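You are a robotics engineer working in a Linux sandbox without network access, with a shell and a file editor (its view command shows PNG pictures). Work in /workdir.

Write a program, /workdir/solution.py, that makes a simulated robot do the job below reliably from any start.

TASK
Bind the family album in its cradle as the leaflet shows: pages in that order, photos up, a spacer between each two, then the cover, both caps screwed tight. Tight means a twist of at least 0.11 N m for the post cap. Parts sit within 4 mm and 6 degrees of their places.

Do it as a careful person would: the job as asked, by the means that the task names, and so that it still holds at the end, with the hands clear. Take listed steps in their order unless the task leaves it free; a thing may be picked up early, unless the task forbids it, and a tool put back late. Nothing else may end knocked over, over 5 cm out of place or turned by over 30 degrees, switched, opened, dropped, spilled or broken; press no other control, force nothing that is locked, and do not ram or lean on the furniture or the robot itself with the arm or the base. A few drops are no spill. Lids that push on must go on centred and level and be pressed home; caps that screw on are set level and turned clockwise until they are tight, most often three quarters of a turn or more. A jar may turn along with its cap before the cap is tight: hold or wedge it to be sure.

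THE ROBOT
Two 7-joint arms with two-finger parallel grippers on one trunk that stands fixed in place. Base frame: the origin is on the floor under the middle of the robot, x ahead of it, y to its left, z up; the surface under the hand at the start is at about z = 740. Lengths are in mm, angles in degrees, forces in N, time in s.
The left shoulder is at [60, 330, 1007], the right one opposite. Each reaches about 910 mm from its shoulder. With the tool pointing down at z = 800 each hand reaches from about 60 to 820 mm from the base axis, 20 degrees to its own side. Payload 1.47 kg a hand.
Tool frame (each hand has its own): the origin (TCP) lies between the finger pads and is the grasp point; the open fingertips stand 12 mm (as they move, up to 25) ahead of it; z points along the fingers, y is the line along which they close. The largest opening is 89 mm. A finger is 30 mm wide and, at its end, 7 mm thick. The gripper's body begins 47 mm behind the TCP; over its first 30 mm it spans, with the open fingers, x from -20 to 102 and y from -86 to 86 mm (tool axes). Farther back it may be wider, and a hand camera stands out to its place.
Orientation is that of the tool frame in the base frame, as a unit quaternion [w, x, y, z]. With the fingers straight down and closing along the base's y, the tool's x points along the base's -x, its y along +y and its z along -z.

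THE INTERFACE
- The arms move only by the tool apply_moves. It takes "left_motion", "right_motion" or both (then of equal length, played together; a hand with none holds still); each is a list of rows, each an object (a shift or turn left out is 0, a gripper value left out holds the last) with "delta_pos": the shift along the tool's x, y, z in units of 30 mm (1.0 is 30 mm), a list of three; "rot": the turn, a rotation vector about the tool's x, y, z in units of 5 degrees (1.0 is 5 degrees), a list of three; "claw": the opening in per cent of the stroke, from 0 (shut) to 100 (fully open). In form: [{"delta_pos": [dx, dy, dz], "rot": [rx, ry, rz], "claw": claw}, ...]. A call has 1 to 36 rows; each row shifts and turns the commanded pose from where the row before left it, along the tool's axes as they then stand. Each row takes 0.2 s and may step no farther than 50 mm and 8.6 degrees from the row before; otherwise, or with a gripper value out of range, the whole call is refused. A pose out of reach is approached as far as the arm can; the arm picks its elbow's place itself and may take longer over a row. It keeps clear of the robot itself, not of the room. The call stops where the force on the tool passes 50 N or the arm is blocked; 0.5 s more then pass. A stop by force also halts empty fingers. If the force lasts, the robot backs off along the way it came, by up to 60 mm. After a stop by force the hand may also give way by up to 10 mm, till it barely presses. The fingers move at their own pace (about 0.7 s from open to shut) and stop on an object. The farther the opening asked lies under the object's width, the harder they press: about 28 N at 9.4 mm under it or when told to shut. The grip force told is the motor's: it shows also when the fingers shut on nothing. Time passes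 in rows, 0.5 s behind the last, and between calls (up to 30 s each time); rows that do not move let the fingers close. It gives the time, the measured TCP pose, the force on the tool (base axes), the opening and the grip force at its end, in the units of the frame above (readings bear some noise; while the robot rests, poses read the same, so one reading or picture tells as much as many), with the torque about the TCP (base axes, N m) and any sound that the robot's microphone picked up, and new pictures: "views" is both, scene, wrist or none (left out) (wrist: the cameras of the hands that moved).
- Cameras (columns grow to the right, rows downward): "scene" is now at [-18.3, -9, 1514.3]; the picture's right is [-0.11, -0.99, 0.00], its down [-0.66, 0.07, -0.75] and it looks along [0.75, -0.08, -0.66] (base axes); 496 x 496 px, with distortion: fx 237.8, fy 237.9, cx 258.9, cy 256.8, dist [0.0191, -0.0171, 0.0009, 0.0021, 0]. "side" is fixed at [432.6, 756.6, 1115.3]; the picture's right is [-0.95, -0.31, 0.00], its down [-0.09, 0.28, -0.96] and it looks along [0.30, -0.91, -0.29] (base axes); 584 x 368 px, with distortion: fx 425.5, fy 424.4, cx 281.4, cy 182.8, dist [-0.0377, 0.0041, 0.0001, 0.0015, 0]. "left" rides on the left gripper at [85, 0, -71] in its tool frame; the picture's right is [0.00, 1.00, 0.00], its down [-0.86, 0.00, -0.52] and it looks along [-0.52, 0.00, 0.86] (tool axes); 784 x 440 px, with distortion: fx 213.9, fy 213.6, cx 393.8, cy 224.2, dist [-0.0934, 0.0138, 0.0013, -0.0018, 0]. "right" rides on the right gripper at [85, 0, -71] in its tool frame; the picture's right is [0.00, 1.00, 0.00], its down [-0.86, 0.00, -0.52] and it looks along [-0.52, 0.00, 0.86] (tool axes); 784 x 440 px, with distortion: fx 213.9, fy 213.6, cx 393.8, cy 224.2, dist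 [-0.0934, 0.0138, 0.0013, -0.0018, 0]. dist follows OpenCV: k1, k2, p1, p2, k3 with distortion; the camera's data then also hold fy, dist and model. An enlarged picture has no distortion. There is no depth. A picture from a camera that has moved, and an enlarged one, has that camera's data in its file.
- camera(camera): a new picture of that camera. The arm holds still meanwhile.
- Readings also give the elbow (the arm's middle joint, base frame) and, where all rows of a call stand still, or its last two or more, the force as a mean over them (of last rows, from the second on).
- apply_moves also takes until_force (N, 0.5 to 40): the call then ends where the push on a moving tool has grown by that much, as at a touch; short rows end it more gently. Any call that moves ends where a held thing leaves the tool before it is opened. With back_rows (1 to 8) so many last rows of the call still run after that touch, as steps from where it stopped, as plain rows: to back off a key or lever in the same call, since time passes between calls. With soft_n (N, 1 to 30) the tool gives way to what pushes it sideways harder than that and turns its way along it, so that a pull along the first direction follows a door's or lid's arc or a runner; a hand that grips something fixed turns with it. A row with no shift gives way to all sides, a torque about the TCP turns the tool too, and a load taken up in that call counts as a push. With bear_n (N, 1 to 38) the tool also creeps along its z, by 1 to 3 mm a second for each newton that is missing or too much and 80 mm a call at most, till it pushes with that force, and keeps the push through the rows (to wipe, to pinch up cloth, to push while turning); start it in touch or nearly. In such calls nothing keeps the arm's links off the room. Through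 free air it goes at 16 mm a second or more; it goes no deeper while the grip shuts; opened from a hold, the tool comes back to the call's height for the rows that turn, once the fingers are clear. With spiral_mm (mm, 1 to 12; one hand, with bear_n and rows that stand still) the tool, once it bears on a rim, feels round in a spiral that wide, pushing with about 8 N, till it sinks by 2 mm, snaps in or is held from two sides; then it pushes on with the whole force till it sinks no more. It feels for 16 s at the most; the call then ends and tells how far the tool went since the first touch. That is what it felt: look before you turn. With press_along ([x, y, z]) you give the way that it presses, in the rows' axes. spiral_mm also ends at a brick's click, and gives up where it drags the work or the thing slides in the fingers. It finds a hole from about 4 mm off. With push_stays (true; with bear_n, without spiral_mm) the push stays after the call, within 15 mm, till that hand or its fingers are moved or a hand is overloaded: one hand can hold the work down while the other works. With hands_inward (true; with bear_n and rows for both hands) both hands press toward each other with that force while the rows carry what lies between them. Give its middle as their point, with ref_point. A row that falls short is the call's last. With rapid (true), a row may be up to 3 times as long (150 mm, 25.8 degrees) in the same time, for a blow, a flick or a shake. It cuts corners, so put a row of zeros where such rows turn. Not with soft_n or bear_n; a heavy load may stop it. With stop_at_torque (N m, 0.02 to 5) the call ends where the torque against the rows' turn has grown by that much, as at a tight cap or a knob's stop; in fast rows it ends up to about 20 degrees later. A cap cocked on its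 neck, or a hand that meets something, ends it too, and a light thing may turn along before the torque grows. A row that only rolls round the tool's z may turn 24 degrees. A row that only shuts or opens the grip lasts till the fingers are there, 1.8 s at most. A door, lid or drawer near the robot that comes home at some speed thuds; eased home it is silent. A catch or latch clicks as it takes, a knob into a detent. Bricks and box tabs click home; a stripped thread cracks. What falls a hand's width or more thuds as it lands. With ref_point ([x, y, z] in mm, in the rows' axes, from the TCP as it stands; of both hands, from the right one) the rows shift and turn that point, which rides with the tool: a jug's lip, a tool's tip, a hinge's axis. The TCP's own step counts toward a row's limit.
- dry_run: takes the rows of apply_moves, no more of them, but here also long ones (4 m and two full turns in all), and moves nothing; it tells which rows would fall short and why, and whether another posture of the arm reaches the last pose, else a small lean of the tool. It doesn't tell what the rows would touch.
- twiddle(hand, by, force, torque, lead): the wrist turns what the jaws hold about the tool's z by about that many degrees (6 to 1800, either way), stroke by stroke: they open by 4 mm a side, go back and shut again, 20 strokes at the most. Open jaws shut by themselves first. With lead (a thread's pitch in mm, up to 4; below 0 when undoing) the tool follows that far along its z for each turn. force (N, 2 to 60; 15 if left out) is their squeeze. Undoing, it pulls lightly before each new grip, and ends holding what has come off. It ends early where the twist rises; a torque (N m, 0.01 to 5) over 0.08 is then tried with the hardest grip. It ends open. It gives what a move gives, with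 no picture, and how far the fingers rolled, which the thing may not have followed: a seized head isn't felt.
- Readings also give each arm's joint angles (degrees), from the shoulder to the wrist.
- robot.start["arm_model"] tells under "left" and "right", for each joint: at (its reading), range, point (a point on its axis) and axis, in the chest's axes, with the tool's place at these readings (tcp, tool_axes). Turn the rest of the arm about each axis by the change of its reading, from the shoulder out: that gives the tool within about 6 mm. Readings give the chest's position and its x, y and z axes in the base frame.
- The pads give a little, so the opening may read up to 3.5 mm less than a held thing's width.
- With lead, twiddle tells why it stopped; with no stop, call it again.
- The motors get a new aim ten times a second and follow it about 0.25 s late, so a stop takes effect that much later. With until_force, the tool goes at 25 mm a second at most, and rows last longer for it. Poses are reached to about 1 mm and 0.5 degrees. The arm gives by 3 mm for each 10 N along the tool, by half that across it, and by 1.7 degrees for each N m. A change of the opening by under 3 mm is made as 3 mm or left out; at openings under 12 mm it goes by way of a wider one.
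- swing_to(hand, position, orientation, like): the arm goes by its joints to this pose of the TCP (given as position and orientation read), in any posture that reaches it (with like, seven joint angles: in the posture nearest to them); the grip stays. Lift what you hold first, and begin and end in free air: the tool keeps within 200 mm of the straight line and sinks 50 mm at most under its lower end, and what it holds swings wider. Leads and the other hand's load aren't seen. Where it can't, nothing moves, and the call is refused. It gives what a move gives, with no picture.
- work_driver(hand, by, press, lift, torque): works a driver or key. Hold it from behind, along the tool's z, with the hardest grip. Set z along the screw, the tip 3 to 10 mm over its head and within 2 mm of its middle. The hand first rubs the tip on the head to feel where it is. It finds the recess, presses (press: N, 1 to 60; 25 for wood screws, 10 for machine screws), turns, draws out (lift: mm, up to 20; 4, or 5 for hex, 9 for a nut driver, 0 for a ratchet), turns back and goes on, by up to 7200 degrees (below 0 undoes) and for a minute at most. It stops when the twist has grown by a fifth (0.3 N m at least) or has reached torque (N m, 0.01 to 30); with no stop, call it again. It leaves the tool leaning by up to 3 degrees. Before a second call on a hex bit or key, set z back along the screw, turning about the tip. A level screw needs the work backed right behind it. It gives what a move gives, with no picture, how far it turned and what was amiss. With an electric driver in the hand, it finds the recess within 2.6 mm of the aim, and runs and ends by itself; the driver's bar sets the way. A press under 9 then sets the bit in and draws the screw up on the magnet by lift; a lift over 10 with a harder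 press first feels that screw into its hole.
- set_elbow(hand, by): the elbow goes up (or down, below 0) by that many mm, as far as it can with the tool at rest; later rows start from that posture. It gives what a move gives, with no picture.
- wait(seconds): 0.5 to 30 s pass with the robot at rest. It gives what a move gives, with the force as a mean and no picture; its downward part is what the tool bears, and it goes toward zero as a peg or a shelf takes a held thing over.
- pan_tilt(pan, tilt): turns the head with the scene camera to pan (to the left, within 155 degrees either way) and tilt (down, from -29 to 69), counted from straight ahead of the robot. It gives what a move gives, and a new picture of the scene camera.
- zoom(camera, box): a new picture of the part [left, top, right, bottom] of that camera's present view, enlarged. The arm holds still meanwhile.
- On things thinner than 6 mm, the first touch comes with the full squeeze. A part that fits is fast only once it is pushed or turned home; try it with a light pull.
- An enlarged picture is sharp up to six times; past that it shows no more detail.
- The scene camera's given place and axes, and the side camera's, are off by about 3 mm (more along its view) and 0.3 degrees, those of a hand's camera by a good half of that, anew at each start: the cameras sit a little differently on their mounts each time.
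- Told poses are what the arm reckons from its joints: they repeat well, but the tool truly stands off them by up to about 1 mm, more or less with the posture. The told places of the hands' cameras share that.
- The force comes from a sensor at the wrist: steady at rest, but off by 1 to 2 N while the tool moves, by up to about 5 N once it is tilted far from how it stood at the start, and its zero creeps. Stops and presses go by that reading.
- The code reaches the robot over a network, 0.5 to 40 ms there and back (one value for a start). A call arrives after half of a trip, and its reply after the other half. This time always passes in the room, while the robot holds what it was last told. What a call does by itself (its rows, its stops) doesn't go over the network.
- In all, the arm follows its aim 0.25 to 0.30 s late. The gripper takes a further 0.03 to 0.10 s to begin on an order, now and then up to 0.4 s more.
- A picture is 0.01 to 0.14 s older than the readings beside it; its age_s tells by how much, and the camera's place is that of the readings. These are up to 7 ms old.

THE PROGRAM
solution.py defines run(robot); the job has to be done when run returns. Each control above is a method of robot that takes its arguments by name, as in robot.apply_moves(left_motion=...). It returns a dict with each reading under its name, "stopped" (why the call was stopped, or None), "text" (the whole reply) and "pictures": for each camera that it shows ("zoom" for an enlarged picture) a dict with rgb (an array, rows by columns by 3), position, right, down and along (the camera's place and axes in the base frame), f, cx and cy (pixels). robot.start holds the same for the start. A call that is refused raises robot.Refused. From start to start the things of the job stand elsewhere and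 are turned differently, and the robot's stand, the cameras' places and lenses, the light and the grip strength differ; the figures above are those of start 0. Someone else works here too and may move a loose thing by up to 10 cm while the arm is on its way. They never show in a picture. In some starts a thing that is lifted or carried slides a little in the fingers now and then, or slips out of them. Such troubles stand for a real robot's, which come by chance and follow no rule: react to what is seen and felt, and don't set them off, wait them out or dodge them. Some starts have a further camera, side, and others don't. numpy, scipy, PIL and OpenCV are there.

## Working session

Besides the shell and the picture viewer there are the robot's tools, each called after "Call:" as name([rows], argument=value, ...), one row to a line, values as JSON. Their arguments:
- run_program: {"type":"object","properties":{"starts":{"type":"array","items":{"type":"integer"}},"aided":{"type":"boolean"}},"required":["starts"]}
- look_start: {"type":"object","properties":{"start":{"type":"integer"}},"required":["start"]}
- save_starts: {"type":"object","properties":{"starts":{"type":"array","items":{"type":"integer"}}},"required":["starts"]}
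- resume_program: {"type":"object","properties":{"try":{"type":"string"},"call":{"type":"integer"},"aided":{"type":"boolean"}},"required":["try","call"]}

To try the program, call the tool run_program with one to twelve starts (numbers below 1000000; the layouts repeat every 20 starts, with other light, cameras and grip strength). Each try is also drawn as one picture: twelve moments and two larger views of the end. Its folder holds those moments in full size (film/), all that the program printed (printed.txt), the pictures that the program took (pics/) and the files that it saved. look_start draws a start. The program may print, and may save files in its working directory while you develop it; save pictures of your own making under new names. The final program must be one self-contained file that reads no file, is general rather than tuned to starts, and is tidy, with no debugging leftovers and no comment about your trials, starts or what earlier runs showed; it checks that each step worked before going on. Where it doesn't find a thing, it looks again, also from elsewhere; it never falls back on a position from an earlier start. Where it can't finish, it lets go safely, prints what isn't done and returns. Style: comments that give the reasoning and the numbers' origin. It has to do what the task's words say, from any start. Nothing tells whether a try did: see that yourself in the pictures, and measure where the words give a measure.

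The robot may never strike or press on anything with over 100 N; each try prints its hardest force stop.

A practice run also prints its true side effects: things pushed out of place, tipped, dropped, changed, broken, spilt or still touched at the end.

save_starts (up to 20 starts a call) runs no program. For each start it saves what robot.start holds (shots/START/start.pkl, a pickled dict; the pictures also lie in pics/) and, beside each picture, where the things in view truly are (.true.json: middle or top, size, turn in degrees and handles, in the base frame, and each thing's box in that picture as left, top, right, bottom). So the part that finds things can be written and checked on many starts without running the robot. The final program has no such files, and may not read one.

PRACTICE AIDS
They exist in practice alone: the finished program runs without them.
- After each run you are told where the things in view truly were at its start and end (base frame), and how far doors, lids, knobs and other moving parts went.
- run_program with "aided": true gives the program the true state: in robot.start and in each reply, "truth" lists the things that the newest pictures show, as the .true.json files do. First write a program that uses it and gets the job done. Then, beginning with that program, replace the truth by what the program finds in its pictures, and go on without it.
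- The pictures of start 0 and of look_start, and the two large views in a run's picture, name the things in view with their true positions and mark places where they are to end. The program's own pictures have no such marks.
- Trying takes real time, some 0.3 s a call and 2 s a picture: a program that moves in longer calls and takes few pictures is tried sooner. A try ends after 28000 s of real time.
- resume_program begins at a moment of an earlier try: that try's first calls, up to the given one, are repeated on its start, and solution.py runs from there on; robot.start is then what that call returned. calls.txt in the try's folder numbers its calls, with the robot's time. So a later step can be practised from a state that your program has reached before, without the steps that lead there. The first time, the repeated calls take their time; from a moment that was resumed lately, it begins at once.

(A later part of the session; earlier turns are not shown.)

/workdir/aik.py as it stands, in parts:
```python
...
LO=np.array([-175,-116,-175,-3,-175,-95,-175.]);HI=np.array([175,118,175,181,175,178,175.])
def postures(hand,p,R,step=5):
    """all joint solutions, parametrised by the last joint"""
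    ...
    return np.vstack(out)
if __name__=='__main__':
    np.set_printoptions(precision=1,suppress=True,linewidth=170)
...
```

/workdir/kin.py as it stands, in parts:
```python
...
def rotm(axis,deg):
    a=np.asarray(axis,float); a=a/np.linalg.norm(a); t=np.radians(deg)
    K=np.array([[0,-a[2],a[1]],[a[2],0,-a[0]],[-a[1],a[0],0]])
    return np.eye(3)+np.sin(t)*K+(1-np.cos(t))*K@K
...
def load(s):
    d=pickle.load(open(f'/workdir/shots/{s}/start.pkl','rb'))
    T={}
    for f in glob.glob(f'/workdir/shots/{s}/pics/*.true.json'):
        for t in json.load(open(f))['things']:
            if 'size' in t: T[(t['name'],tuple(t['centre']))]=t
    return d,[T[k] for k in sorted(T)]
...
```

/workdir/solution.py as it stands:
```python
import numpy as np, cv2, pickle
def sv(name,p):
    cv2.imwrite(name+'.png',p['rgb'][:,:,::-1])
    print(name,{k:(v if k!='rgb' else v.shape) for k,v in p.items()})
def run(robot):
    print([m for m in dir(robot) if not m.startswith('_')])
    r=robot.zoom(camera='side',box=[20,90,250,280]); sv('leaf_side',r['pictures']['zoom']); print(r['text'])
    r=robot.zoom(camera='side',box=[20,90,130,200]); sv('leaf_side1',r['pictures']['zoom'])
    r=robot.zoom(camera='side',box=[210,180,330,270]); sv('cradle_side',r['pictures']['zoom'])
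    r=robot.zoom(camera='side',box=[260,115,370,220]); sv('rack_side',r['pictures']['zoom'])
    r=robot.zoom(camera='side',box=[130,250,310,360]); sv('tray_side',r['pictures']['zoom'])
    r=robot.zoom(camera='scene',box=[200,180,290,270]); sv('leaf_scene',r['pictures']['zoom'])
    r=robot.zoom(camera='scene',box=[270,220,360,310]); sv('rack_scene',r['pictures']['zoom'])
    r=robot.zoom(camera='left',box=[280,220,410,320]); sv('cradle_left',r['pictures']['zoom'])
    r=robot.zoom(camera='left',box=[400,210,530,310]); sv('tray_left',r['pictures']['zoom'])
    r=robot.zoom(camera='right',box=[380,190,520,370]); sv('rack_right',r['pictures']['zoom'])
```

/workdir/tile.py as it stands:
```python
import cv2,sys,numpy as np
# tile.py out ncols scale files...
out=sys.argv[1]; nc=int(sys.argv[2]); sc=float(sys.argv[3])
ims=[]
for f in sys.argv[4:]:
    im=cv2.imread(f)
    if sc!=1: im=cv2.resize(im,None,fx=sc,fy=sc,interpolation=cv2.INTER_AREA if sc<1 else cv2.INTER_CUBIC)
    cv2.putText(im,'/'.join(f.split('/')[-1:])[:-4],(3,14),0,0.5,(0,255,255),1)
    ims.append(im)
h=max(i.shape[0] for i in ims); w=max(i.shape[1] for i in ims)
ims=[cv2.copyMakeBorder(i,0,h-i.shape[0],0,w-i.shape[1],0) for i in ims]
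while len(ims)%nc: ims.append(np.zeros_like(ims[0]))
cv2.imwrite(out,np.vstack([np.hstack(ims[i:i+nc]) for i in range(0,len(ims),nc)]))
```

```bash
cd /workdir; cat > an1.py <<'E'
from aik import *
np.set_printoptions(precision=0,suppress=True,linewidth=190)
def grip(phi,cam):
    # in page axes u,v,n
    c,s=np.cos(np.radians(phi)),np.sin(np.radians(phi))
    z=np.array([-c,s,0]); x=cam*np.array([-s,-c,0]); y=np.cross(z,x)
    return np.array([80,-55,0.])-10*z,np.stack([x,y,z],1)
def marg(Q):
    q=Q[:,:7]; m=np.minimum(q-LO,HI-q); return m.min(1)
def best(Q):
    if len(Q)==0: return None
    Q=Q[Q[:,9]>1000]
    if len(Q)==0: return None
    return Q[np.argmax(marg(Q))]
for s in (0,2,3,8,12,16,13):
    d,T=load(s)
    back=[t for t in T if t['name']=='album back']; C=np.array(back[0]['centre'] if back else [710,70,800.])
    print('== start',s,C)
    sheets=[t for t in T if t['name'] in('album page','album cover')]
    for cam in (1,-1):
      for phi in (30,45,60,75,90):
        g,G=grip(phi,cam)
        Rp=np.array([[0,1,0],[-1,0,0],[0,0,1.]])@rotm([0,1,0],-5)
        Q=postures('right',C+[0,0,5]+Rp@g,Rp@G); Q=Q[Q[:,12]>830]
        b=best(Q)
        line=f'cam{cam:2d} phi{phi} place {None if b is None else b[:7]}'
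        for t in (sheets[1],sheets[-1],sheets[0]):
            yaw=t['yaw']+(180 if 'cover' in t['name'] else 0)
            Rr=rotm([0,0,1],yaw)@rotm([0,1,0],90-t['tilt'])@np.array([[0,0,-1],[0,1,0],[1,0,0.]])
            b=best(postures('right',t['centre']+Rr@g,Rr@G))
            line+=' | '+('--' if b is None else 'm%d q4=%d'%(marg(b[None])[0],b[3]))
        print(line)
E
python3 an1.py
```

```text
== start 0 [710. -30. 800.]
cam 1 phi30 place [-33.  53.  40. 111. 103.  50. 100.] | m84 q4=96 | m53 q4=50 | m46 q4=43
cam 1 phi45 place [-45.  64.  56. 117. 125.  39.  70.] | m85 q4=95 | m54 q4=51 | m44 q4=41
cam 1 phi60 place [-55.  85.  66. 120. 146.  41.  30.] | m85 q4=95 | m53 q4=51 | m39 q4=36
cam 1 phi75 place [  95.   87.  -65.  122. -148.   47.  145.] | m80 q4=94 | m51 q4=48 | --
cam 1 phi90 place [  88.   69.  -57.  118. -129.   43.  110.] | m70 q4=91 | m42 q4=46 | --
cam-1 phi30 place [-33.  53.  40. 111. 103.  50. -80.] | m81 q4=99 | m53 q4=50 | m46 q4=43
cam-1 phi45 place [ -45.   64.   56.  117.  125.   39. -110.] | m75 q4=99 | m54 q4=51 | m44 q4=41
cam-1 phi60 place [ -53.   80.   64.  121.  146.   44. -145.] | m69 q4=99 | m53 q4=51 | m39 q4=36
cam-1 phi75 place [  95.   87.  -65.  122. -148.   47.  -35.] | m60 q4=97 | m51 q4=48 | --
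cam-1 phi90 place [  88.   69.  -57.  118. -129.   43.  -70.] | m55 q4=95 | m42 q4=46 | --
== start 2 [510.  20. 800.]
cam 1 phi30 place [-67.  79.  66. 142. 119.  24.  50.] | m41 q4=139 | m65 q4=115 | m65 q4=115
cam 1 phi45 place [-68.  83.  60. 148. 137.  41.  25.] | m42 q4=138 | m64 q4=116 | m66 q4=114
cam 1 phi60 place [ 130.   77.  -57.  152. -140.   57.  145.] | m43 q4=137 | m64 q4=116 | m66 q4=114
cam 1 phi75 place [ 136.   80.  -62.  145. -123.   34.  130.] | m43 q4=137 | m65 q4=115 | m68 q4=112
cam 1 phi90 place [125.  62. -57. 141. -98.  43.  95.] | m46 q4=134 | m66 q4=114 | m70 q4=110
cam-1 phi30 place [ -67.   79.   66.  142.  119.   24. -130.] | m39 q4=141 | m60 q4=120 | m60 q4=120
cam-1 phi45 place [ -58.   66.   58.  151.  137.   54. -140.] | m38 q4=142 | m59 q4=121 | m60 q4=120
cam-1 phi60 place [ 134.   83.  -57.  151. -139.   52.  -30.] | m37 q4=143 | m59 q4=121 | m60 q4=120
cam-1 phi75 place [ 136.   80.  -62.  145. -123.   34.  -50.] | m38 q4=142 | m59 q4=121 | m60 q4=117
cam-1 phi90 place [125.  62. -57. 141. -98.  43. -85.] | m39 q4=141 | m55 q4=119 | m49 q4=114
== start 3 [560. 120. 800.]
cam 1 phi30 place [-38.  68.  61. 129. 132.  39.  55.] | m47 q4=133 | m71 q4=109 | m72 q4=108
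cam 1 phi45 place [-43.  83.  64. 134. 150.  50.  25.] | m43 q4=137 | m69 q4=111 | m70 q4=110
cam 1 phi60 place [ 122.   80.  -63.  132. -144.   45.  140.] | m40 q4=140 | m66 q4=114 | m68 q4=112
cam 1 phi75 place [ 114.   63.  -56.  128. -122.   44.  105.] | m40 q4=119 | m65 q4=115 | m68 q4=112
cam 1 phi90 place [106.  57. -47. 121. -98.  51.  80.] | m40 q4=140 | m65 q4=115 | m71 q4=109
cam-1 phi30 place [ -38.   68.   61.  129.  132.   39. -125.] | m47 q4=133 | m69 q4=111 | m69 q4=110
cam-1 phi45 place [ -40.   78.   62.  134.  150.   53. -150.] | m43 q4=137 | m65 q4=115 | m66 q4=114
cam-1 phi60 place [ 122.   80.  -63.  132. -144.   45.  -40.] | m40 q4=140 | m62 q4=118 | m64 q4=116
cam-1 phi75 place [ 114.   63.  -56.  128. -122.   44.  -75.] | m40 q4=119 | m60 q4=120 | m60 q4=116
cam-1 phi90 place [ 106.   57.  -47.  121.  -98.   51. -100.] | m38 q4=118 | m50 q4=119 | m49 q4=113
== start 8 [660.  20. 800.]
cam 1 phi30 place [-31.  50.  42. 120. 113.  50.  90.] | m89 q4=86 | -- | --
cam 1 phi45 place [-49.  73.  63. 123. 135.  37.  50.] | m78 q4=75 | -- | --
cam 1 phi60 place [-51.  84.  64. 128. 151.  52.  25.] | m67 q4=66 | -- | --
cam 1 phi75 place [ 104.   80.  -63.  125. -141.   43.  135.] | m57 q4=55 | -- | --
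cam 1 phi90 place [  95.   64.  -54.  121. -119.   44.  100.] | m46 q4=48 | -- | --
cam-1 phi30 place [-31.  50.  42. 120. 113.  50. -90.] | m69 q4=86 | -- | --
cam-1 phi45 place [ -49.   73.   63.  123.  135.   37. -130.] | m64 q4=76 | -- | --
cam-1 phi60 place [ -48.   78.   62.  129.  152.   54. -150.] | m59 q4=66 | -- | --
cam-1 phi75 place [ 104.   80.  -63.  125. -141.   43.  -45.] | m54 q4=56 | -- | --
cam-1 phi90 place [  95.   64.  -54.  121. -119.   44.  -80.] | m46 q4=48 | -- | --
== start 12 [560.  70. 800.]
cam 1 phi30 place [-47.  67.  62. 133. 124.  36.  60.] | m45 q4=135 | m69 q4=111 | m70 q4=110
cam 1 phi45 place [-51.  79.  63. 138. 144.  46.  30.] | m39 q4=141 | m64 q4=116 | m67 q4=113
cam 1 phi60 place [ 122.   81.  -62.  139. -145.   51.  145.] | m41 q4=124 | m62 q4=118 | m64 q4=116
cam 1 phi75 place [ 117.   66.  -59.  134. -126.   45.  115.] | m40 q4=124 | m60 q4=120 | m65 q4=115
cam 1 phi90 place [116.  65. -58. 128. -99.  40.  90.] | m36 q4=144 | m61 q4=119 | m66 q4=114
cam-1 phi30 place [ -47.   67.   62.  133.  124.   36. -120.] | m45 q4=135 | m67 q4=113 | m68 q4=112
cam-1 phi45 place [ -48.   74.   61.  138.  145.   50. -145.] | m39 q4=141 | m62 q4=118 | m63 q4=117
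cam-1 phi60 place [ 125.   87.  -62.  138. -145.   48.  -30.] | m41 q4=124 | m59 q4=121 | m60 q4=120
cam-1 phi75 place [ 117.   66.  -59.  134. -126.   45.  -65.] | m43 q4=125 | m56 q4=124 | m59 q4=120
cam-1 phi90 place [116.  65. -58. 128. -99.  40. -90.] | m41 q4=123 | m49 q4=123 | m47 q4=118
== start 16 [560. -30. 800.]
cam 1 phi30 place [-66.  66.  64. 139. 103.  31.  75.] | m72 q4=108 | m88 q4=85 | m86 q4=84
cam 1 phi45 place [-71.  77.  63. 142. 130.  34.  40.] | m78 q4=102 | m78 q4=75 | m75 q4=72
cam 1 phi60 place [-70.  85.  58. 148. 142.  53.  20.] | m77 q4=95 | m68 q4=66 | m64 q4=62
cam 1 phi75 place [ 123.   80.  -60.  145. -134.   45.  140.] | m68 q4=89 | m58 q4=57 | m51 q4=48
cam 1 phi90 place [ 118.   69.  -60.  141. -112.   40.  110.] | m60 q4=84 | m48 q4=51 | m37 q4=36
cam-1 phi30 place [ -66.   66.   64.  139.  103.   31. -105.] | m69 q4=111 | m69 q4=85 | m69 q4=84
cam-1 phi45 place [ -68.   72.   62.  143.  129.   39. -135.] | m65 q4=103 | m65 q4=76 | m62 q4=74
cam-1 phi60 place [ -59.   67.   56.  150.  145.   65. -145.] | m60 q4=96 | m60 q4=67 | m56 q4=63
cam-1 phi75 place [ 123.   80.  -60.  145. -134.   45.  -40.] | m56 q4=90 | m55 q4=58 | m50 q4=50
cam-1 phi90 place [ 118.   69.  -60.  141. -112.   40.  -70.] | m54 q4=85 | m48 q4=51 | m37 q4=36
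== start 13 [710.  70. 800.]
cam 1 phi30 place [-16.  53.  36. 107. 117.  49.  95.] | m84 q4=96 | m53 q4=50 | m51 q4=48
cam 1 phi45 place [-37.  76.  63. 109. 138.  34.  50.] | m85 q4=95 | m55 q4=52 | m50 q4=47
cam 1 phi60 place [-39.  86.  66. 115. 155.  50.  25.] | m84 q4=96 | m54 q4=51 | m46 q4=43
cam 1 phi75 place [  96.   83.  -65.  110. -140.   36.  130.] | m80 q4=94 | m51 q4=48 | m38 q4=35
cam 1 phi90 place [  77.   57.  -40.  108. -121.   51.   85.] | m71 q4=92 | m42 q4=46 | --
cam-1 phi30 place [-16.  53.  36. 107. 117.  49. -85.] | m81 q4=99 | m53 q4=50 | m51 q4=48
cam-1 phi45 place [ -37.   76.   63.  109.  138.   34. -130.] | m75 q4=100 | m55 q4=52 | m50 q4=47
cam-1 phi60 place [ -39.   86.   66.  115.  155.   50. -155.] | m69 q4=99 | m54 q4=51 | m46 q4=43
cam-1 phi75 place [  96.   83.  -65.  110. -140.   36.  -50.] | m60 q4=98 | m51 q4=48 | m38 q4=35
cam-1 phi90 place [  77.   57.  -40.  108. -121.   51.  -95.] | m55 q4=95 | m42 q4=46 | --
```

```bash
cd /workdir; cat > xbase.py <<'E'
import numpy as np, cv2, pickle
from scipy.spatial.transform import Rotation as Rot
np.set_printoptions(precision=2,suppress=True,linewidth=170)
def unit(v): return v/np.linalg.norm(v,axis=-1,keepdims=True)
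def rotm(axis,deg): return Rot.from_rotvec(unit(np.array(axis,float))*np.radians(deg)).as_matrix()
DOWN=np.diag([-1.,1,-1])
class B:
    def __init__(s,robot):
        s.r=robot; s.last=dict(robot.start); s.n=0
    def call(s,name,**k):
        r=getattr(s.r,name)(**k); s.last.update(r); return r
    def pose(s,h):
        w,x,y,z=s.last[h+'_orientation']
        return np.array(s.last[h+'_position'],float),Rot.from_quat([x,y,z,w]).as_matrix()
    def rows(s,h,p,R=None,step=40,turn=7,claw=None,n=None):
        p0,R0=s.pose(h); R=R0 if R is None else R; p=np.array(p,float)
        rv=Rot.from_matrix(R0.T@R).as_rotvec()
        if n is None: n=max(1,int(np.ceil(max(np.linalg.norm(p-p0)/step,np.degrees(np.linalg.norm(rv))/turn))))
        out=[]
        for i in range(n):
            Ri=R0@Rot.from_rotvec(rv*i/n).as_matrix()
            row={'delta_pos':(Ri.T@(p-p0)/n/30).tolist(),'rot':(np.degrees(rv)/n/5).tolist()}
            if claw is not None: row['claw']=claw/0.89
            out.append(row)
        return out
    def line(s,h,p,R=None,step=40,turn=7,claw=None,**k):
        rows=s.rows(h,p,R,step,turn,claw)
        for i in range(0,len(rows),36):
            r=s.call('apply_moves',**{h+'_motion':rows[i:i+36]},**k)
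            if r['stopped']: break
        pp,RR=s.pose(h)
        print('line',h,'err',pp-p,'ang',0 if R is None else np.degrees(Rot.from_matrix(R.T@RR).as_rotvec()),'q',s.last[h+'_joint angles'],'F',s.last[h+'_ft_force'],'w',s.last[h+'_width'],r['stopped'])
        return r
    def grip(s,h,w):
        r=s.call('apply_moves',**{h+'_motion':[{'claw':w/0.89}]})
        print('grip',h,w,s.last[h+'_width'],s.last[h+'_grasp_force'],'F',s.last[h+'_ft_force'],s.last[h+'_ft_torque'],r['stopped']); return r
    def swing(s,h,p,R,like=None):
        x,y,z,w=Rot.from_matrix(R).as_quat()
        k={} if like is None else {'like':[float(a) for a in like]}
        r=s.call('swing_to',hand=h,position=[float(a) for a in p],orientation=[w,x,y,z],**k)
        pp,RR=s.pose(h)
        print('swing',h,'err',pp-p,'ang',np.degrees(Rot.from_matrix(R.T@RR).as_rotvec()),'q',s.last[h+'_joint angles'],'like',like,r['stopped'],s.last['time'])
        return r
    def save(s,name,p):
        cv2.imwrite(name+'.png',p['rgb'][:,:,::-1]); pickle.dump(dict(p,state={k:v for k,v in s.last.items() if k not in('pictures','arm_model')}),open(name+'.pkl','wb'))
        return p
    def cam(s,c,name):
        return s.save(name,s.call('camera',camera=c)['pictures'][c])
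    def campose(s,c):
        if c in('left','right'):
            p,R=s.pose(c); base=s.r.start['pictures'].get(c) or dict(f=213.9,fy=213.6,cx=393.8,cy=224.2,dist=np.array([-0.0934,0.0138,0.0013,-0.0018,0]),rgb=np.zeros((440,784,3)))
            return dict(base,position=p+R@[85,0,-71],right=R@[0,1,0],down=R@[-0.8554,0,-0.518],along=R@[-0.518,0,0.8554])
        if not hasattr(s,'_'+c): setattr(s,'_'+c,s.call('camera',camera=c)['pictures'][c])
        return getattr(s,'_'+c)
    def zoom_at(s,c,P,times,name):
        cp=s.campose(c); d=np.array(P)-cp['position']
        x,y=d@cp['right']/(d@cp['along']),d@cp['down']/(d@cp['along'])
        H,W=cp['rgb'].shape[:2]
        k1,k2,p1,p2,_=cp['dist']; r2=x*x+y*y; g=1+k1*r2+k2*r2*r2
        u,v=cp['cx']+cp['f']*x*g,cp['cy']+cp['fy']*y*g
        w,h=W/times/2,H/times/2
        u=np.clip(u,w,W-w); v=np.clip(v,h,H-h)
        r=s.call('zoom',camera=c,box=[int(u-w),int(v-h),int(u+w),int(v+h)])
        return s.save(name,r['pictures']['zoom'])
E
python3 - <<'E'
src=open('/workdir/aik.py').read()
a=src.index('LO=');b=src.index("if __name__")
open('/workdir/xbase.py','a').write(src[a:b]+'''
def choose(h,p,R,near=None,wz=830):
    Q=postures(h,p,R); Q=Q[(Q[:,12]>wz)&(Q[:,9]>1000)]
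    q=Q[:,:7]; m=np.minimum(q-LO,HI-q).min(1)
    sc=np.minimum(m,40)+Q[:,9]/20
    if near is not None: sc=sc-np.abs(q-near).max(1)/10
    return q[np.argmax(sc)]
def grip_frame(phi,cam):
    c,s=np.cos(np.radians(phi)),np.sin(np.radians(phi))
    z=np.array([-c,s,0]); x=cam*np.array([-s,-c,0]); y=np.cross(z,x)
    return np.stack([x,y,z],1)
''')
E
cat > e1.py <<'E'
def run(robot):
    b=B(robot)
    # left hand: camera above the posts
    b.line('left',[710+85,48,900],DOWN)
    b.cam('left','l0')
    b.zoom_at('left',[710,48,800],3,'posts_top')
    b.line('left',[722,230,860],DOWN)
    b.cam('left','l1')
    b.zoom_at('left',[682,230,758],5,'strip_top')
    b.zoom_at('left',[632,195,756],6,'cap_top')
    b.line('left',[500,300,1000],DOWN)
    # right hand horizontal in the air, seen from the side camera
    R=np.array([[0,1,0],[-1,0,0],[0,0,1.]])@grip_frame(90,1)
    p=np.array([620,-20,960.])
    b.swing('right',p,R,choose('right',p,R))
    b.cam('side','s0'); b.cam('scene','sc0'); b.cam('right','r0')
    b.zoom_at('side',p-[70,0,0],3,'open_side')
    b.grip('right',20)
    b.zoom_at('side',p-[70,0,0],3,'w20_side')
    b.grip('right',0)
    b.zoom_at('side',p-[70,0,0],3,'shut_side')
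    b.zoom_at('side',p,6,'shut_side6')
    b.zoom_at('scene',p-[70,0,0],3,'shut_scene')
    b.cam('right','r1')
E
cat xbase.py e1.py > solution.py
```

```text
(no output)
```

Call:
run_program(starts=[0])

```text
start 0: the program ran to its end; ended at 13 s after 22 calls; force stops 0; side effects: none; picture: runs/003_start0/film.png
truly, at the start (base frame, mm): album page middle [642.0, -303.0, 840.0], turned -7.0 degrees; spacer strip middle [722.0, 285.0, 756.0], turned -90.0 degrees; album page middle [725.0, -312.0, 840.0], turned -7.0 degrees; spacer strip middle [722.0, 230.0, 756.0], turned -90.0 degrees; album page middle [600.0, -298.0, 840.0], turned -7.0 degrees; spacer strip middle [722.0, 175.0, 756.0], turned -90.0 degrees; album page middle [685.0, -307.0, 840.0], turned -7.0 degrees; album cover middle [761.0, -316.0, 840.0], turned 173.0 degrees; post cap middle [621.0, 265.0, 750.0], turned 124.0 degrees; post cap middle [632.0, 195.0, 750.0], turned 90.0 degrees; page rack middle [678.0, -307.0, 758.0], turned -97.0 degrees; album back middle [710.0, -30.0, 800.0], turned -90.0 degrees; binding cradle middle [710.0, -30.0, 765.0], turned -90.0 degrees; binding tray middle [700.0, 230.0, 747.0], turned -90.0 degrees
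truly, at the end (base frame, mm): album page middle [642.0, -303.0, 840.0], turned -7.0 degrees; spacer strip middle [722.0, 285.0, 756.0], turned -90.0 degrees; album page middle [725.0, -312.0, 840.0], turned -7.0 degrees; spacer strip middle [722.0, 230.0, 756.0], turned -90.0 degrees; album page middle [600.0, -298.0, 840.0], turned -7.0 degrees; spacer strip middle [722.0, 175.0, 756.0], turned -90.0 degrees; album page middle [685.0, -307.0, 840.0], turned -7.0 degrees; album cover middle [761.0, -316.0, 840.0], turned 173.0 degrees; post cap middle [621.0, 265.0, 750.0], turned 124.0 degrees; post cap middle [632.0, 195.0, 750.0], turned 90.0 degrees; album back middle [710.0, -30.0, 800.0], turned -90.0 degrees; binding cradle middle [710.0, -30.0, 765.0], turned -90.0 degrees; binding tray middle [700.0, 230.0, 747.0], turned -90.0 degrees; page rack middle [678.0, -307.0, 758.0], turned -97.0 degrees; album leaflet middle [1003.0, -6.0, 873.0], turned -107.0 degrees
line left err [-90.7   9.7  39.3] ang [0. 0. 0.] q [22.7, 62.7, 1.0, 25.0, -0.9, 92.3, -156.9] F [-0.3, -0.2, 0.4] w 88.8 None
line left err [-0.5  0.   0.6] ang [ 0.11 -0.11  0.  ] q [9.4, 46.2, -1.3, 67.2, 1.1, 66.6, -171.9] F [-0.3, -0.4, 0.1] w 88.8 None
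line left err [-0.1 -0.5 -0.1] ang [ 0.   -0.11  0.  ] q [5.6, -6.6, -1.6, 118.8, -0.2, 67.7, -175.9] F [-0.4, -0.8, 0.5] w 88.8 None
swing right err [ 0.  -0.1 -0.3] ang [ 0.   -0.   -0.23] q [42.8, 21.3, -1.3, 122.9, -132.4, 63.8, 64.7] like [  44.13   21.27   -2.78  122.89 -132.13   63.39   65.  ] None 10.2
grip right 20 19.6 0.0 F [0.4, 1.7, 0.1] [0.0, -0.03, -0.31] None
grip right 0 0.0 22.4 F [0.4, 1.7, -0.1] [0.0, -0.05, -0.31] None
```

```bash
cd /workdir; R=runs/003_start0; python3 tile.py v/a.png 2 1 $R/l0.png $R/posts_top.png $R/l1.png $R/strip_top.png $R/cap_top.png $R/r1.png;  python3 tile.py v/b.png 3 1 $R/s0.png $R/sc0.png $R/open_side.png $R/w20_side.png $R/shut_side.png $R/shut_side6.png $R/shut_scene.png
```

```text
(no output)
```

View /workdir/v/a.png

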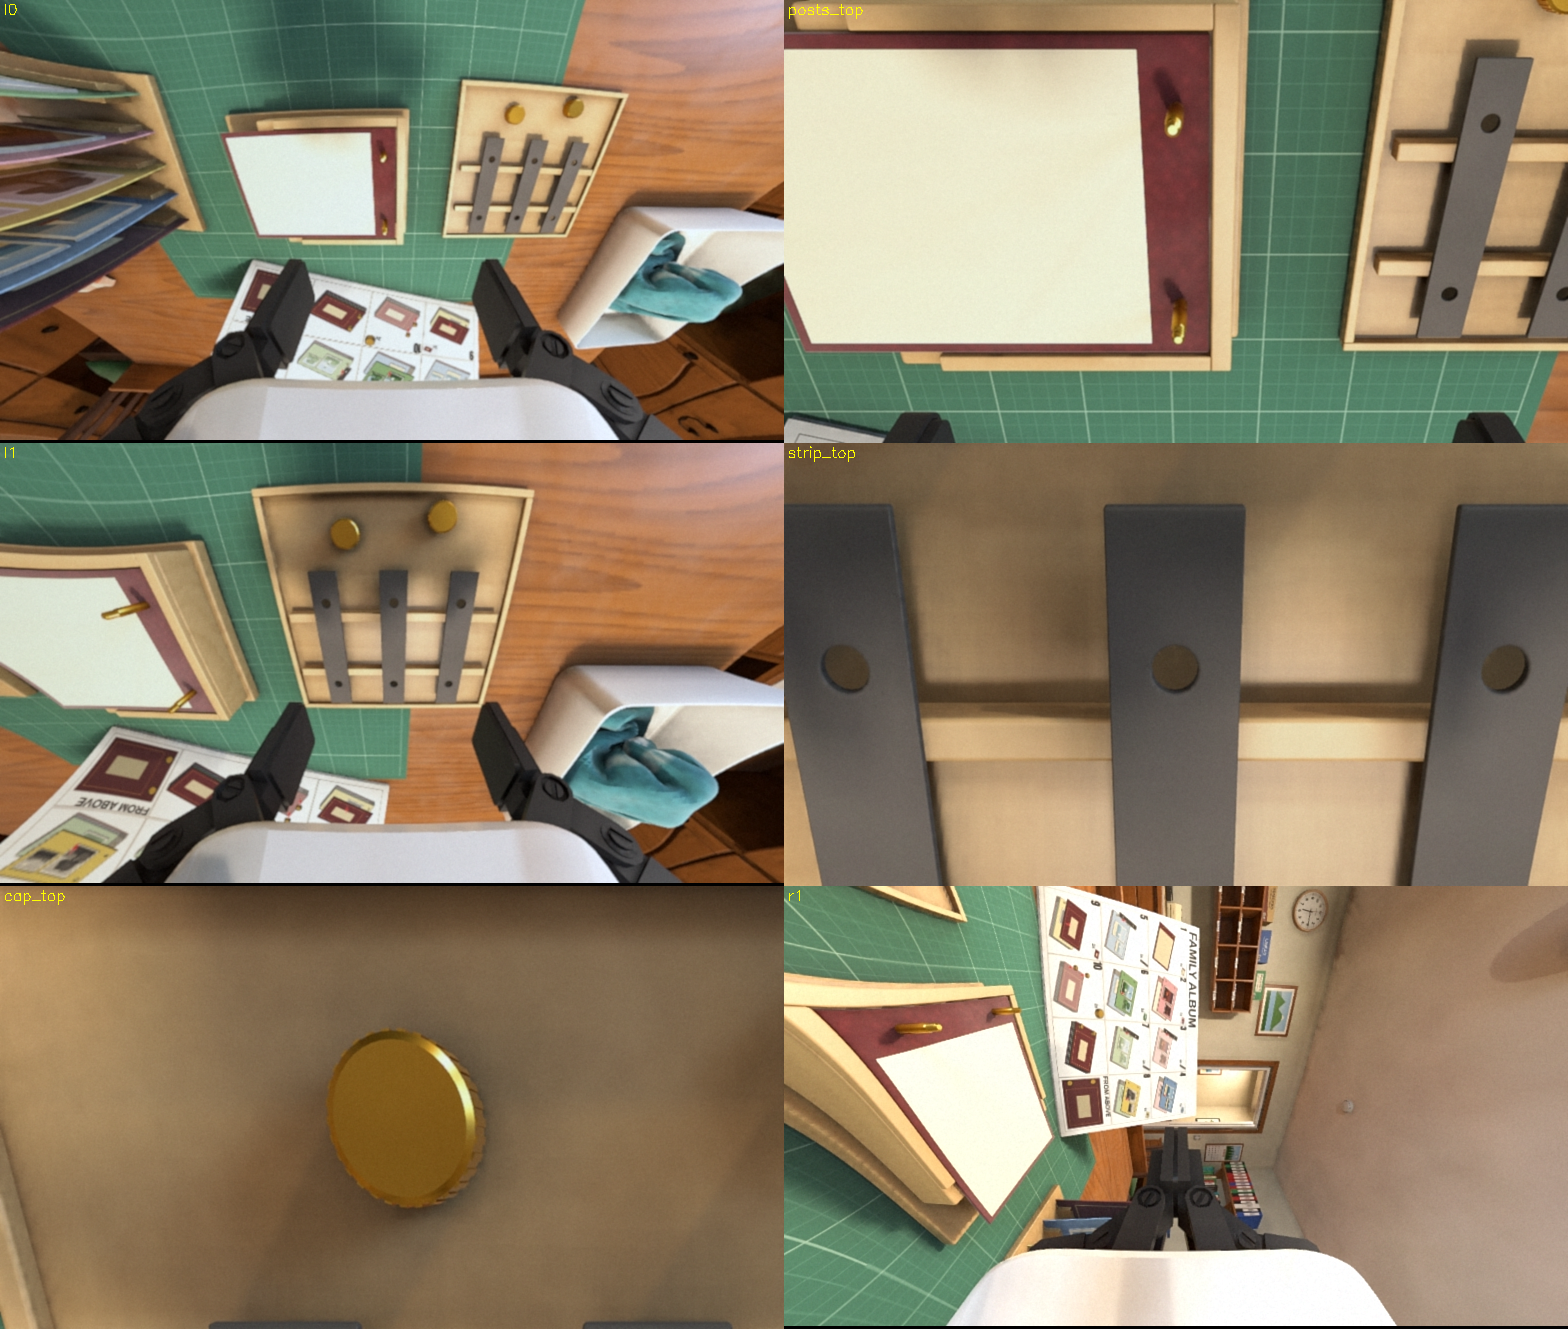

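View /workdir/v/b.png

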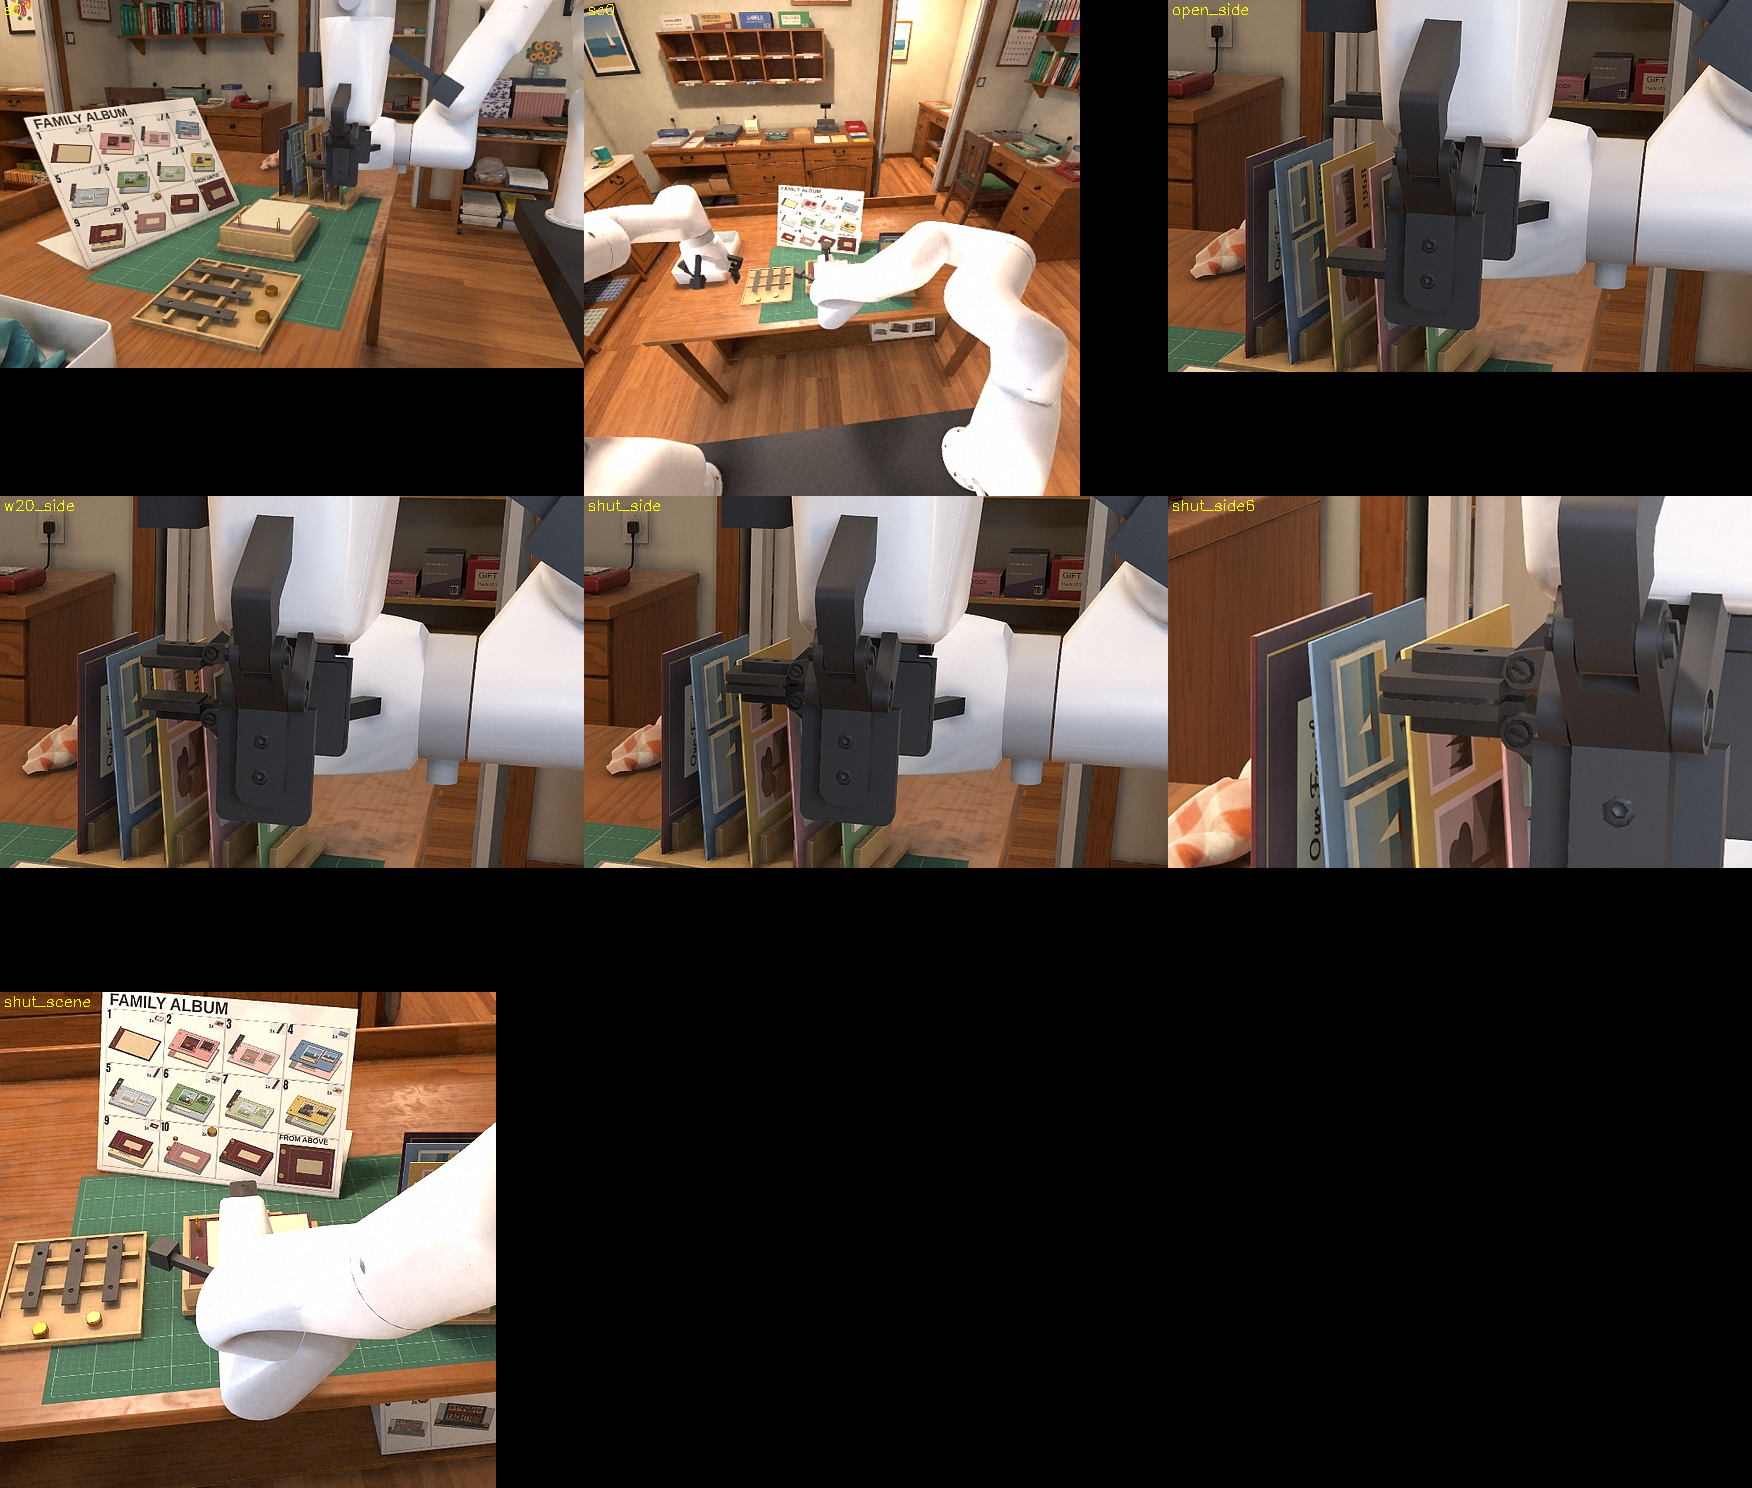

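```bash
cd /workdir; cat > e2.py <<'E'
def run(robot):
    b=B(robot)
    b.line('left',[300,450,1150],DOWN)
    R=rotm([0,0,1],18)@np.array([[0,1,0],[-1,0,0],[0,0,1.]])@grip_frame(90,-1)
    p=np.array([660,120,1000.])
    b.swing('right',p,R,choose('right',p,R))
    b.cam('side','s0')
    c=p-R[:,2]*110
    b.zoom_at('side',c,2,'open_side')
    b.grip('right',20)
    b.zoom_at('side',c,2,'w20_side')
    b.zoom_at('side',p-R[:,2]*20,6,'w20_side6')
    b.grip('right',0)
    b.zoom_at('side',c,2,'shut_side')
    b.zoom_at('side',p-R[:,2]*20,6,'shut_side6')
    b.line('right',p,R@rotm([0,0,1],-90))
    b.zoom_at('side',c,2,'flat_side')
    b.zoom_at('side',p-R[:,2]*20,6,'flat_side6')
E
cat xbase.py e2.py > solution.py
cat > rect.py <<'E'
import numpy as np,cv2,pickle
from scipy.spatial.transform import Rotation as Rot
def proj(p,P):
    d=np.asarray(P,float)-p['position']; z=d@p['along']
    x,y=d@p['right']/z,d@p['down']/z
    if 'dist' in p:
        k1,k2,p1,p2,_=p['dist']; r2=x*x+y*y; g=1+k1*r2+k2*r2*r2
        x,y=x*g+2*p1*x*y+p2*(r2+2*x*x),y*g+p1*(r2+2*y*y)+2*p2*x*y
    return np.stack([p['cx']+p['f']*x,p['cy']+p.get('fy',p['f'])*y],-1)
def rect(p,o,a,b,ra,rb,res,grid=0):
    A,Bb=np.meshgrid(np.arange(ra[0],ra[1],res),np.arange(rb[0],rb[1],res))
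    uv=proj(p,np.array(o)+A[...,None]*np.array(a)+Bb[...,None]*np.array(b)).astype(np.float32)
    im=cv2.remap(p['rgb'][:,:,::-1].copy(),uv[...,0],uv[...,1],cv2.INTER_CUBIC)
    if grid:
        ov=im.copy()
        for x in range(int(np.ceil(ra[0]/grid))*grid,int(ra[1]),grid):
            c=int(round((x-ra[0])/res)); cv2.line(ov,(c,0),(c,im.shape[0]),(255,255,0),1); cv2.putText(im,str(x),(c+1,10),0,0.33,(0,255,255),1);cv2.putText(ov,str(x),(c+1,10),0,0.33,(0,255,255),1)
        for x in range(int(np.ceil(rb[0]/grid))*grid,int(rb[1]),grid):
            c=int(round((x-rb[0])/res)); cv2.line(ov,(0,c),(im.shape[1],c),(255,255,0),1); cv2.putText(im,str(x),(1,c-1),0,0.33,(0,255,255),1);cv2.putText(ov,str(x),(1,c-1),0,0.33,(0,255,255),1)
        im=cv2.addWeighted(im,0.65,ov,0.35,0)
    return im
def ld(f): return pickle.load(open(f+'.pkl','rb'))
def pose(p,h):
    s=p['state']; w,x,y,z=s[h+'_orientation']
    return np.array(s[h+'_position'],float),Rot.from_quat([x,y,z,w]).as_matrix()
E
```

```text
(no output)
```

Call:
run_program(starts=[0], aided=true)

```text
start 0: the program ran to its end; ended at 13 s after 14 calls; force stops 0; side effects: none; picture: runs/004_start0/film.png
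truly, at the start (base frame, mm): album page middle [642.0, -303.0, 840.0], turned -7.0 degrees; spacer strip middle [722.0, 285.0, 756.0], turned -90.0 degrees; album page middle [725.0, -312.0, 840.0], turned -7.0 degrees; spacer strip middle [722.0, 230.0, 756.0], turned -90.0 degrees; album page middle [600.0, -298.0, 840.0], turned -7.0 degrees; spacer strip middle [722.0, 175.0, 756.0], turned -90.0 degrees; album page middle [685.0, -307.0, 840.0], turned -7.0 degrees; album cover middle [761.0, -316.0, 840.0], turned 173.0 degrees; post cap middle [621.0, 265.0, 750.0], turned 124.0 degrees; post cap middle [632.0, 195.0, 750.0], turned 90.0 degrees; page rack middle [678.0, -307.0, 758.0], turned -97.0 degrees; album back middle [710.0, -30.0, 800.0], turned -90.0 degrees; binding cradle middle [710.0, -30.0, 765.0], turned -90.0 degrees; binding tray middle [700.0, 230.0, 747.0], turned -90.0 degrees
truly, at the end (base frame, mm): album page middle [642.0, -303.0, 840.0], turned -7.0 degrees; spacer strip middle [722.0, 285.0, 756.0], turned -90.0 degrees; album page middle [725.0, -312.0, 840.0], turned -7.0 degrees; spacer strip middle [722.0, 230.0, 756.0], turned -90.0 degrees; album page middle [600.0, -298.0, 840.0], turned -7.0 degrees; spacer strip middle [722.0, 175.0, 756.0], turned -90.0 degrees; album page middle [685.0, -307.0, 840.0], turned -7.0 degrees; album cover middle [761.0, -316.0, 840.0], turned 173.0 degrees; post cap middle [621.0, 265.0, 750.0], turned 124.0 degrees; post cap middle [632.0, 195.0, 750.0], turned 90.0 degrees; album back middle [710.0, -30.0, 800.0], turned -90.0 degrees; binding cradle middle [710.0, -30.0, 765.0], turned -90.0 degrees; binding tray middle [700.0, 230.0, 747.0], turned -90.0 degrees; album leaflet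 middle [1003.0, -6.0, 873.0], turned -107.0 degrees
line left err [ 0.3 -0.4  0.4] ang [ 0.23 -0.11  0.11] q [47.3, -55.9, -33.6, 116.3, -29.3, 111.6, -164.9] F [0.0, -0.2, 0.4] w 88.8 None
swing right err [-0.3  0.5 -0.1] ang [-0.23  0.05  0.04] q [92.0, 82.7, -79.5, 103.6, 15.8, -30.5, 156.5] like [ 55.85  51.74 -11.17  91.18  38.74 -54.15  75.  ] None 6.8
grip right 20 19.6 0.0 F [0.8, 2.4, -0.5] [0.02, -0.12, -0.36] None
grip right 0 0.0 22.6 F [0.8, 2.4, -0.5] [0.02, -0.11, -0.35] None
line right err [ 0.4 -0.7  0.2] ang [ 0.3   0.04 -0.25] q [91.6, 100.1, -101.0, 103.8, -14.9, -31.2, 115.4] F [0.3, 2.6, -0.1] w 0.0 None
```

```bash
cd /workdir; python3 - <<'E'
from rect import *
R0='runs/004_start0/'
out=[]
for n,ax in (('open_side',1),('w20_side',1),('shut_side',1),('flat_side',0)):
    p=ld(R0+n); t,R=pose(p,'right')
    up=R[:,ax]*np.sign(R[2,ax])
    out.append(rect(p,t,-R[:,2],-up,(-40,300),(-110,110),0.45,20))
a=np.vstack([np.hstack(out[:2]),np.hstack(out[2:])])
out=[]
for n,ax,off in (('w20_side6',1,15),('shut_side6',1,15),('flat_side6',0,10)):
    p=ld(R0+n); t,R=pose(p,'right')
    up=R[:,ax]*np.sign(R[2,ax]); o=R[:,1-ax]*np.sign(R[1,1-ax])*off
    out.append(rect(p,t+o,-R[:,2],-up,(-35,55),(-40,40),0.18,5))
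b=np.hstack(out)
b=cv2.copyMakeBorder(b,0,0,0,a.shape[1]-b.shape[1],0)
cv2.imwrite('v/a.png',np.vstack([a,b]))
E
```

```text
(no output)
```

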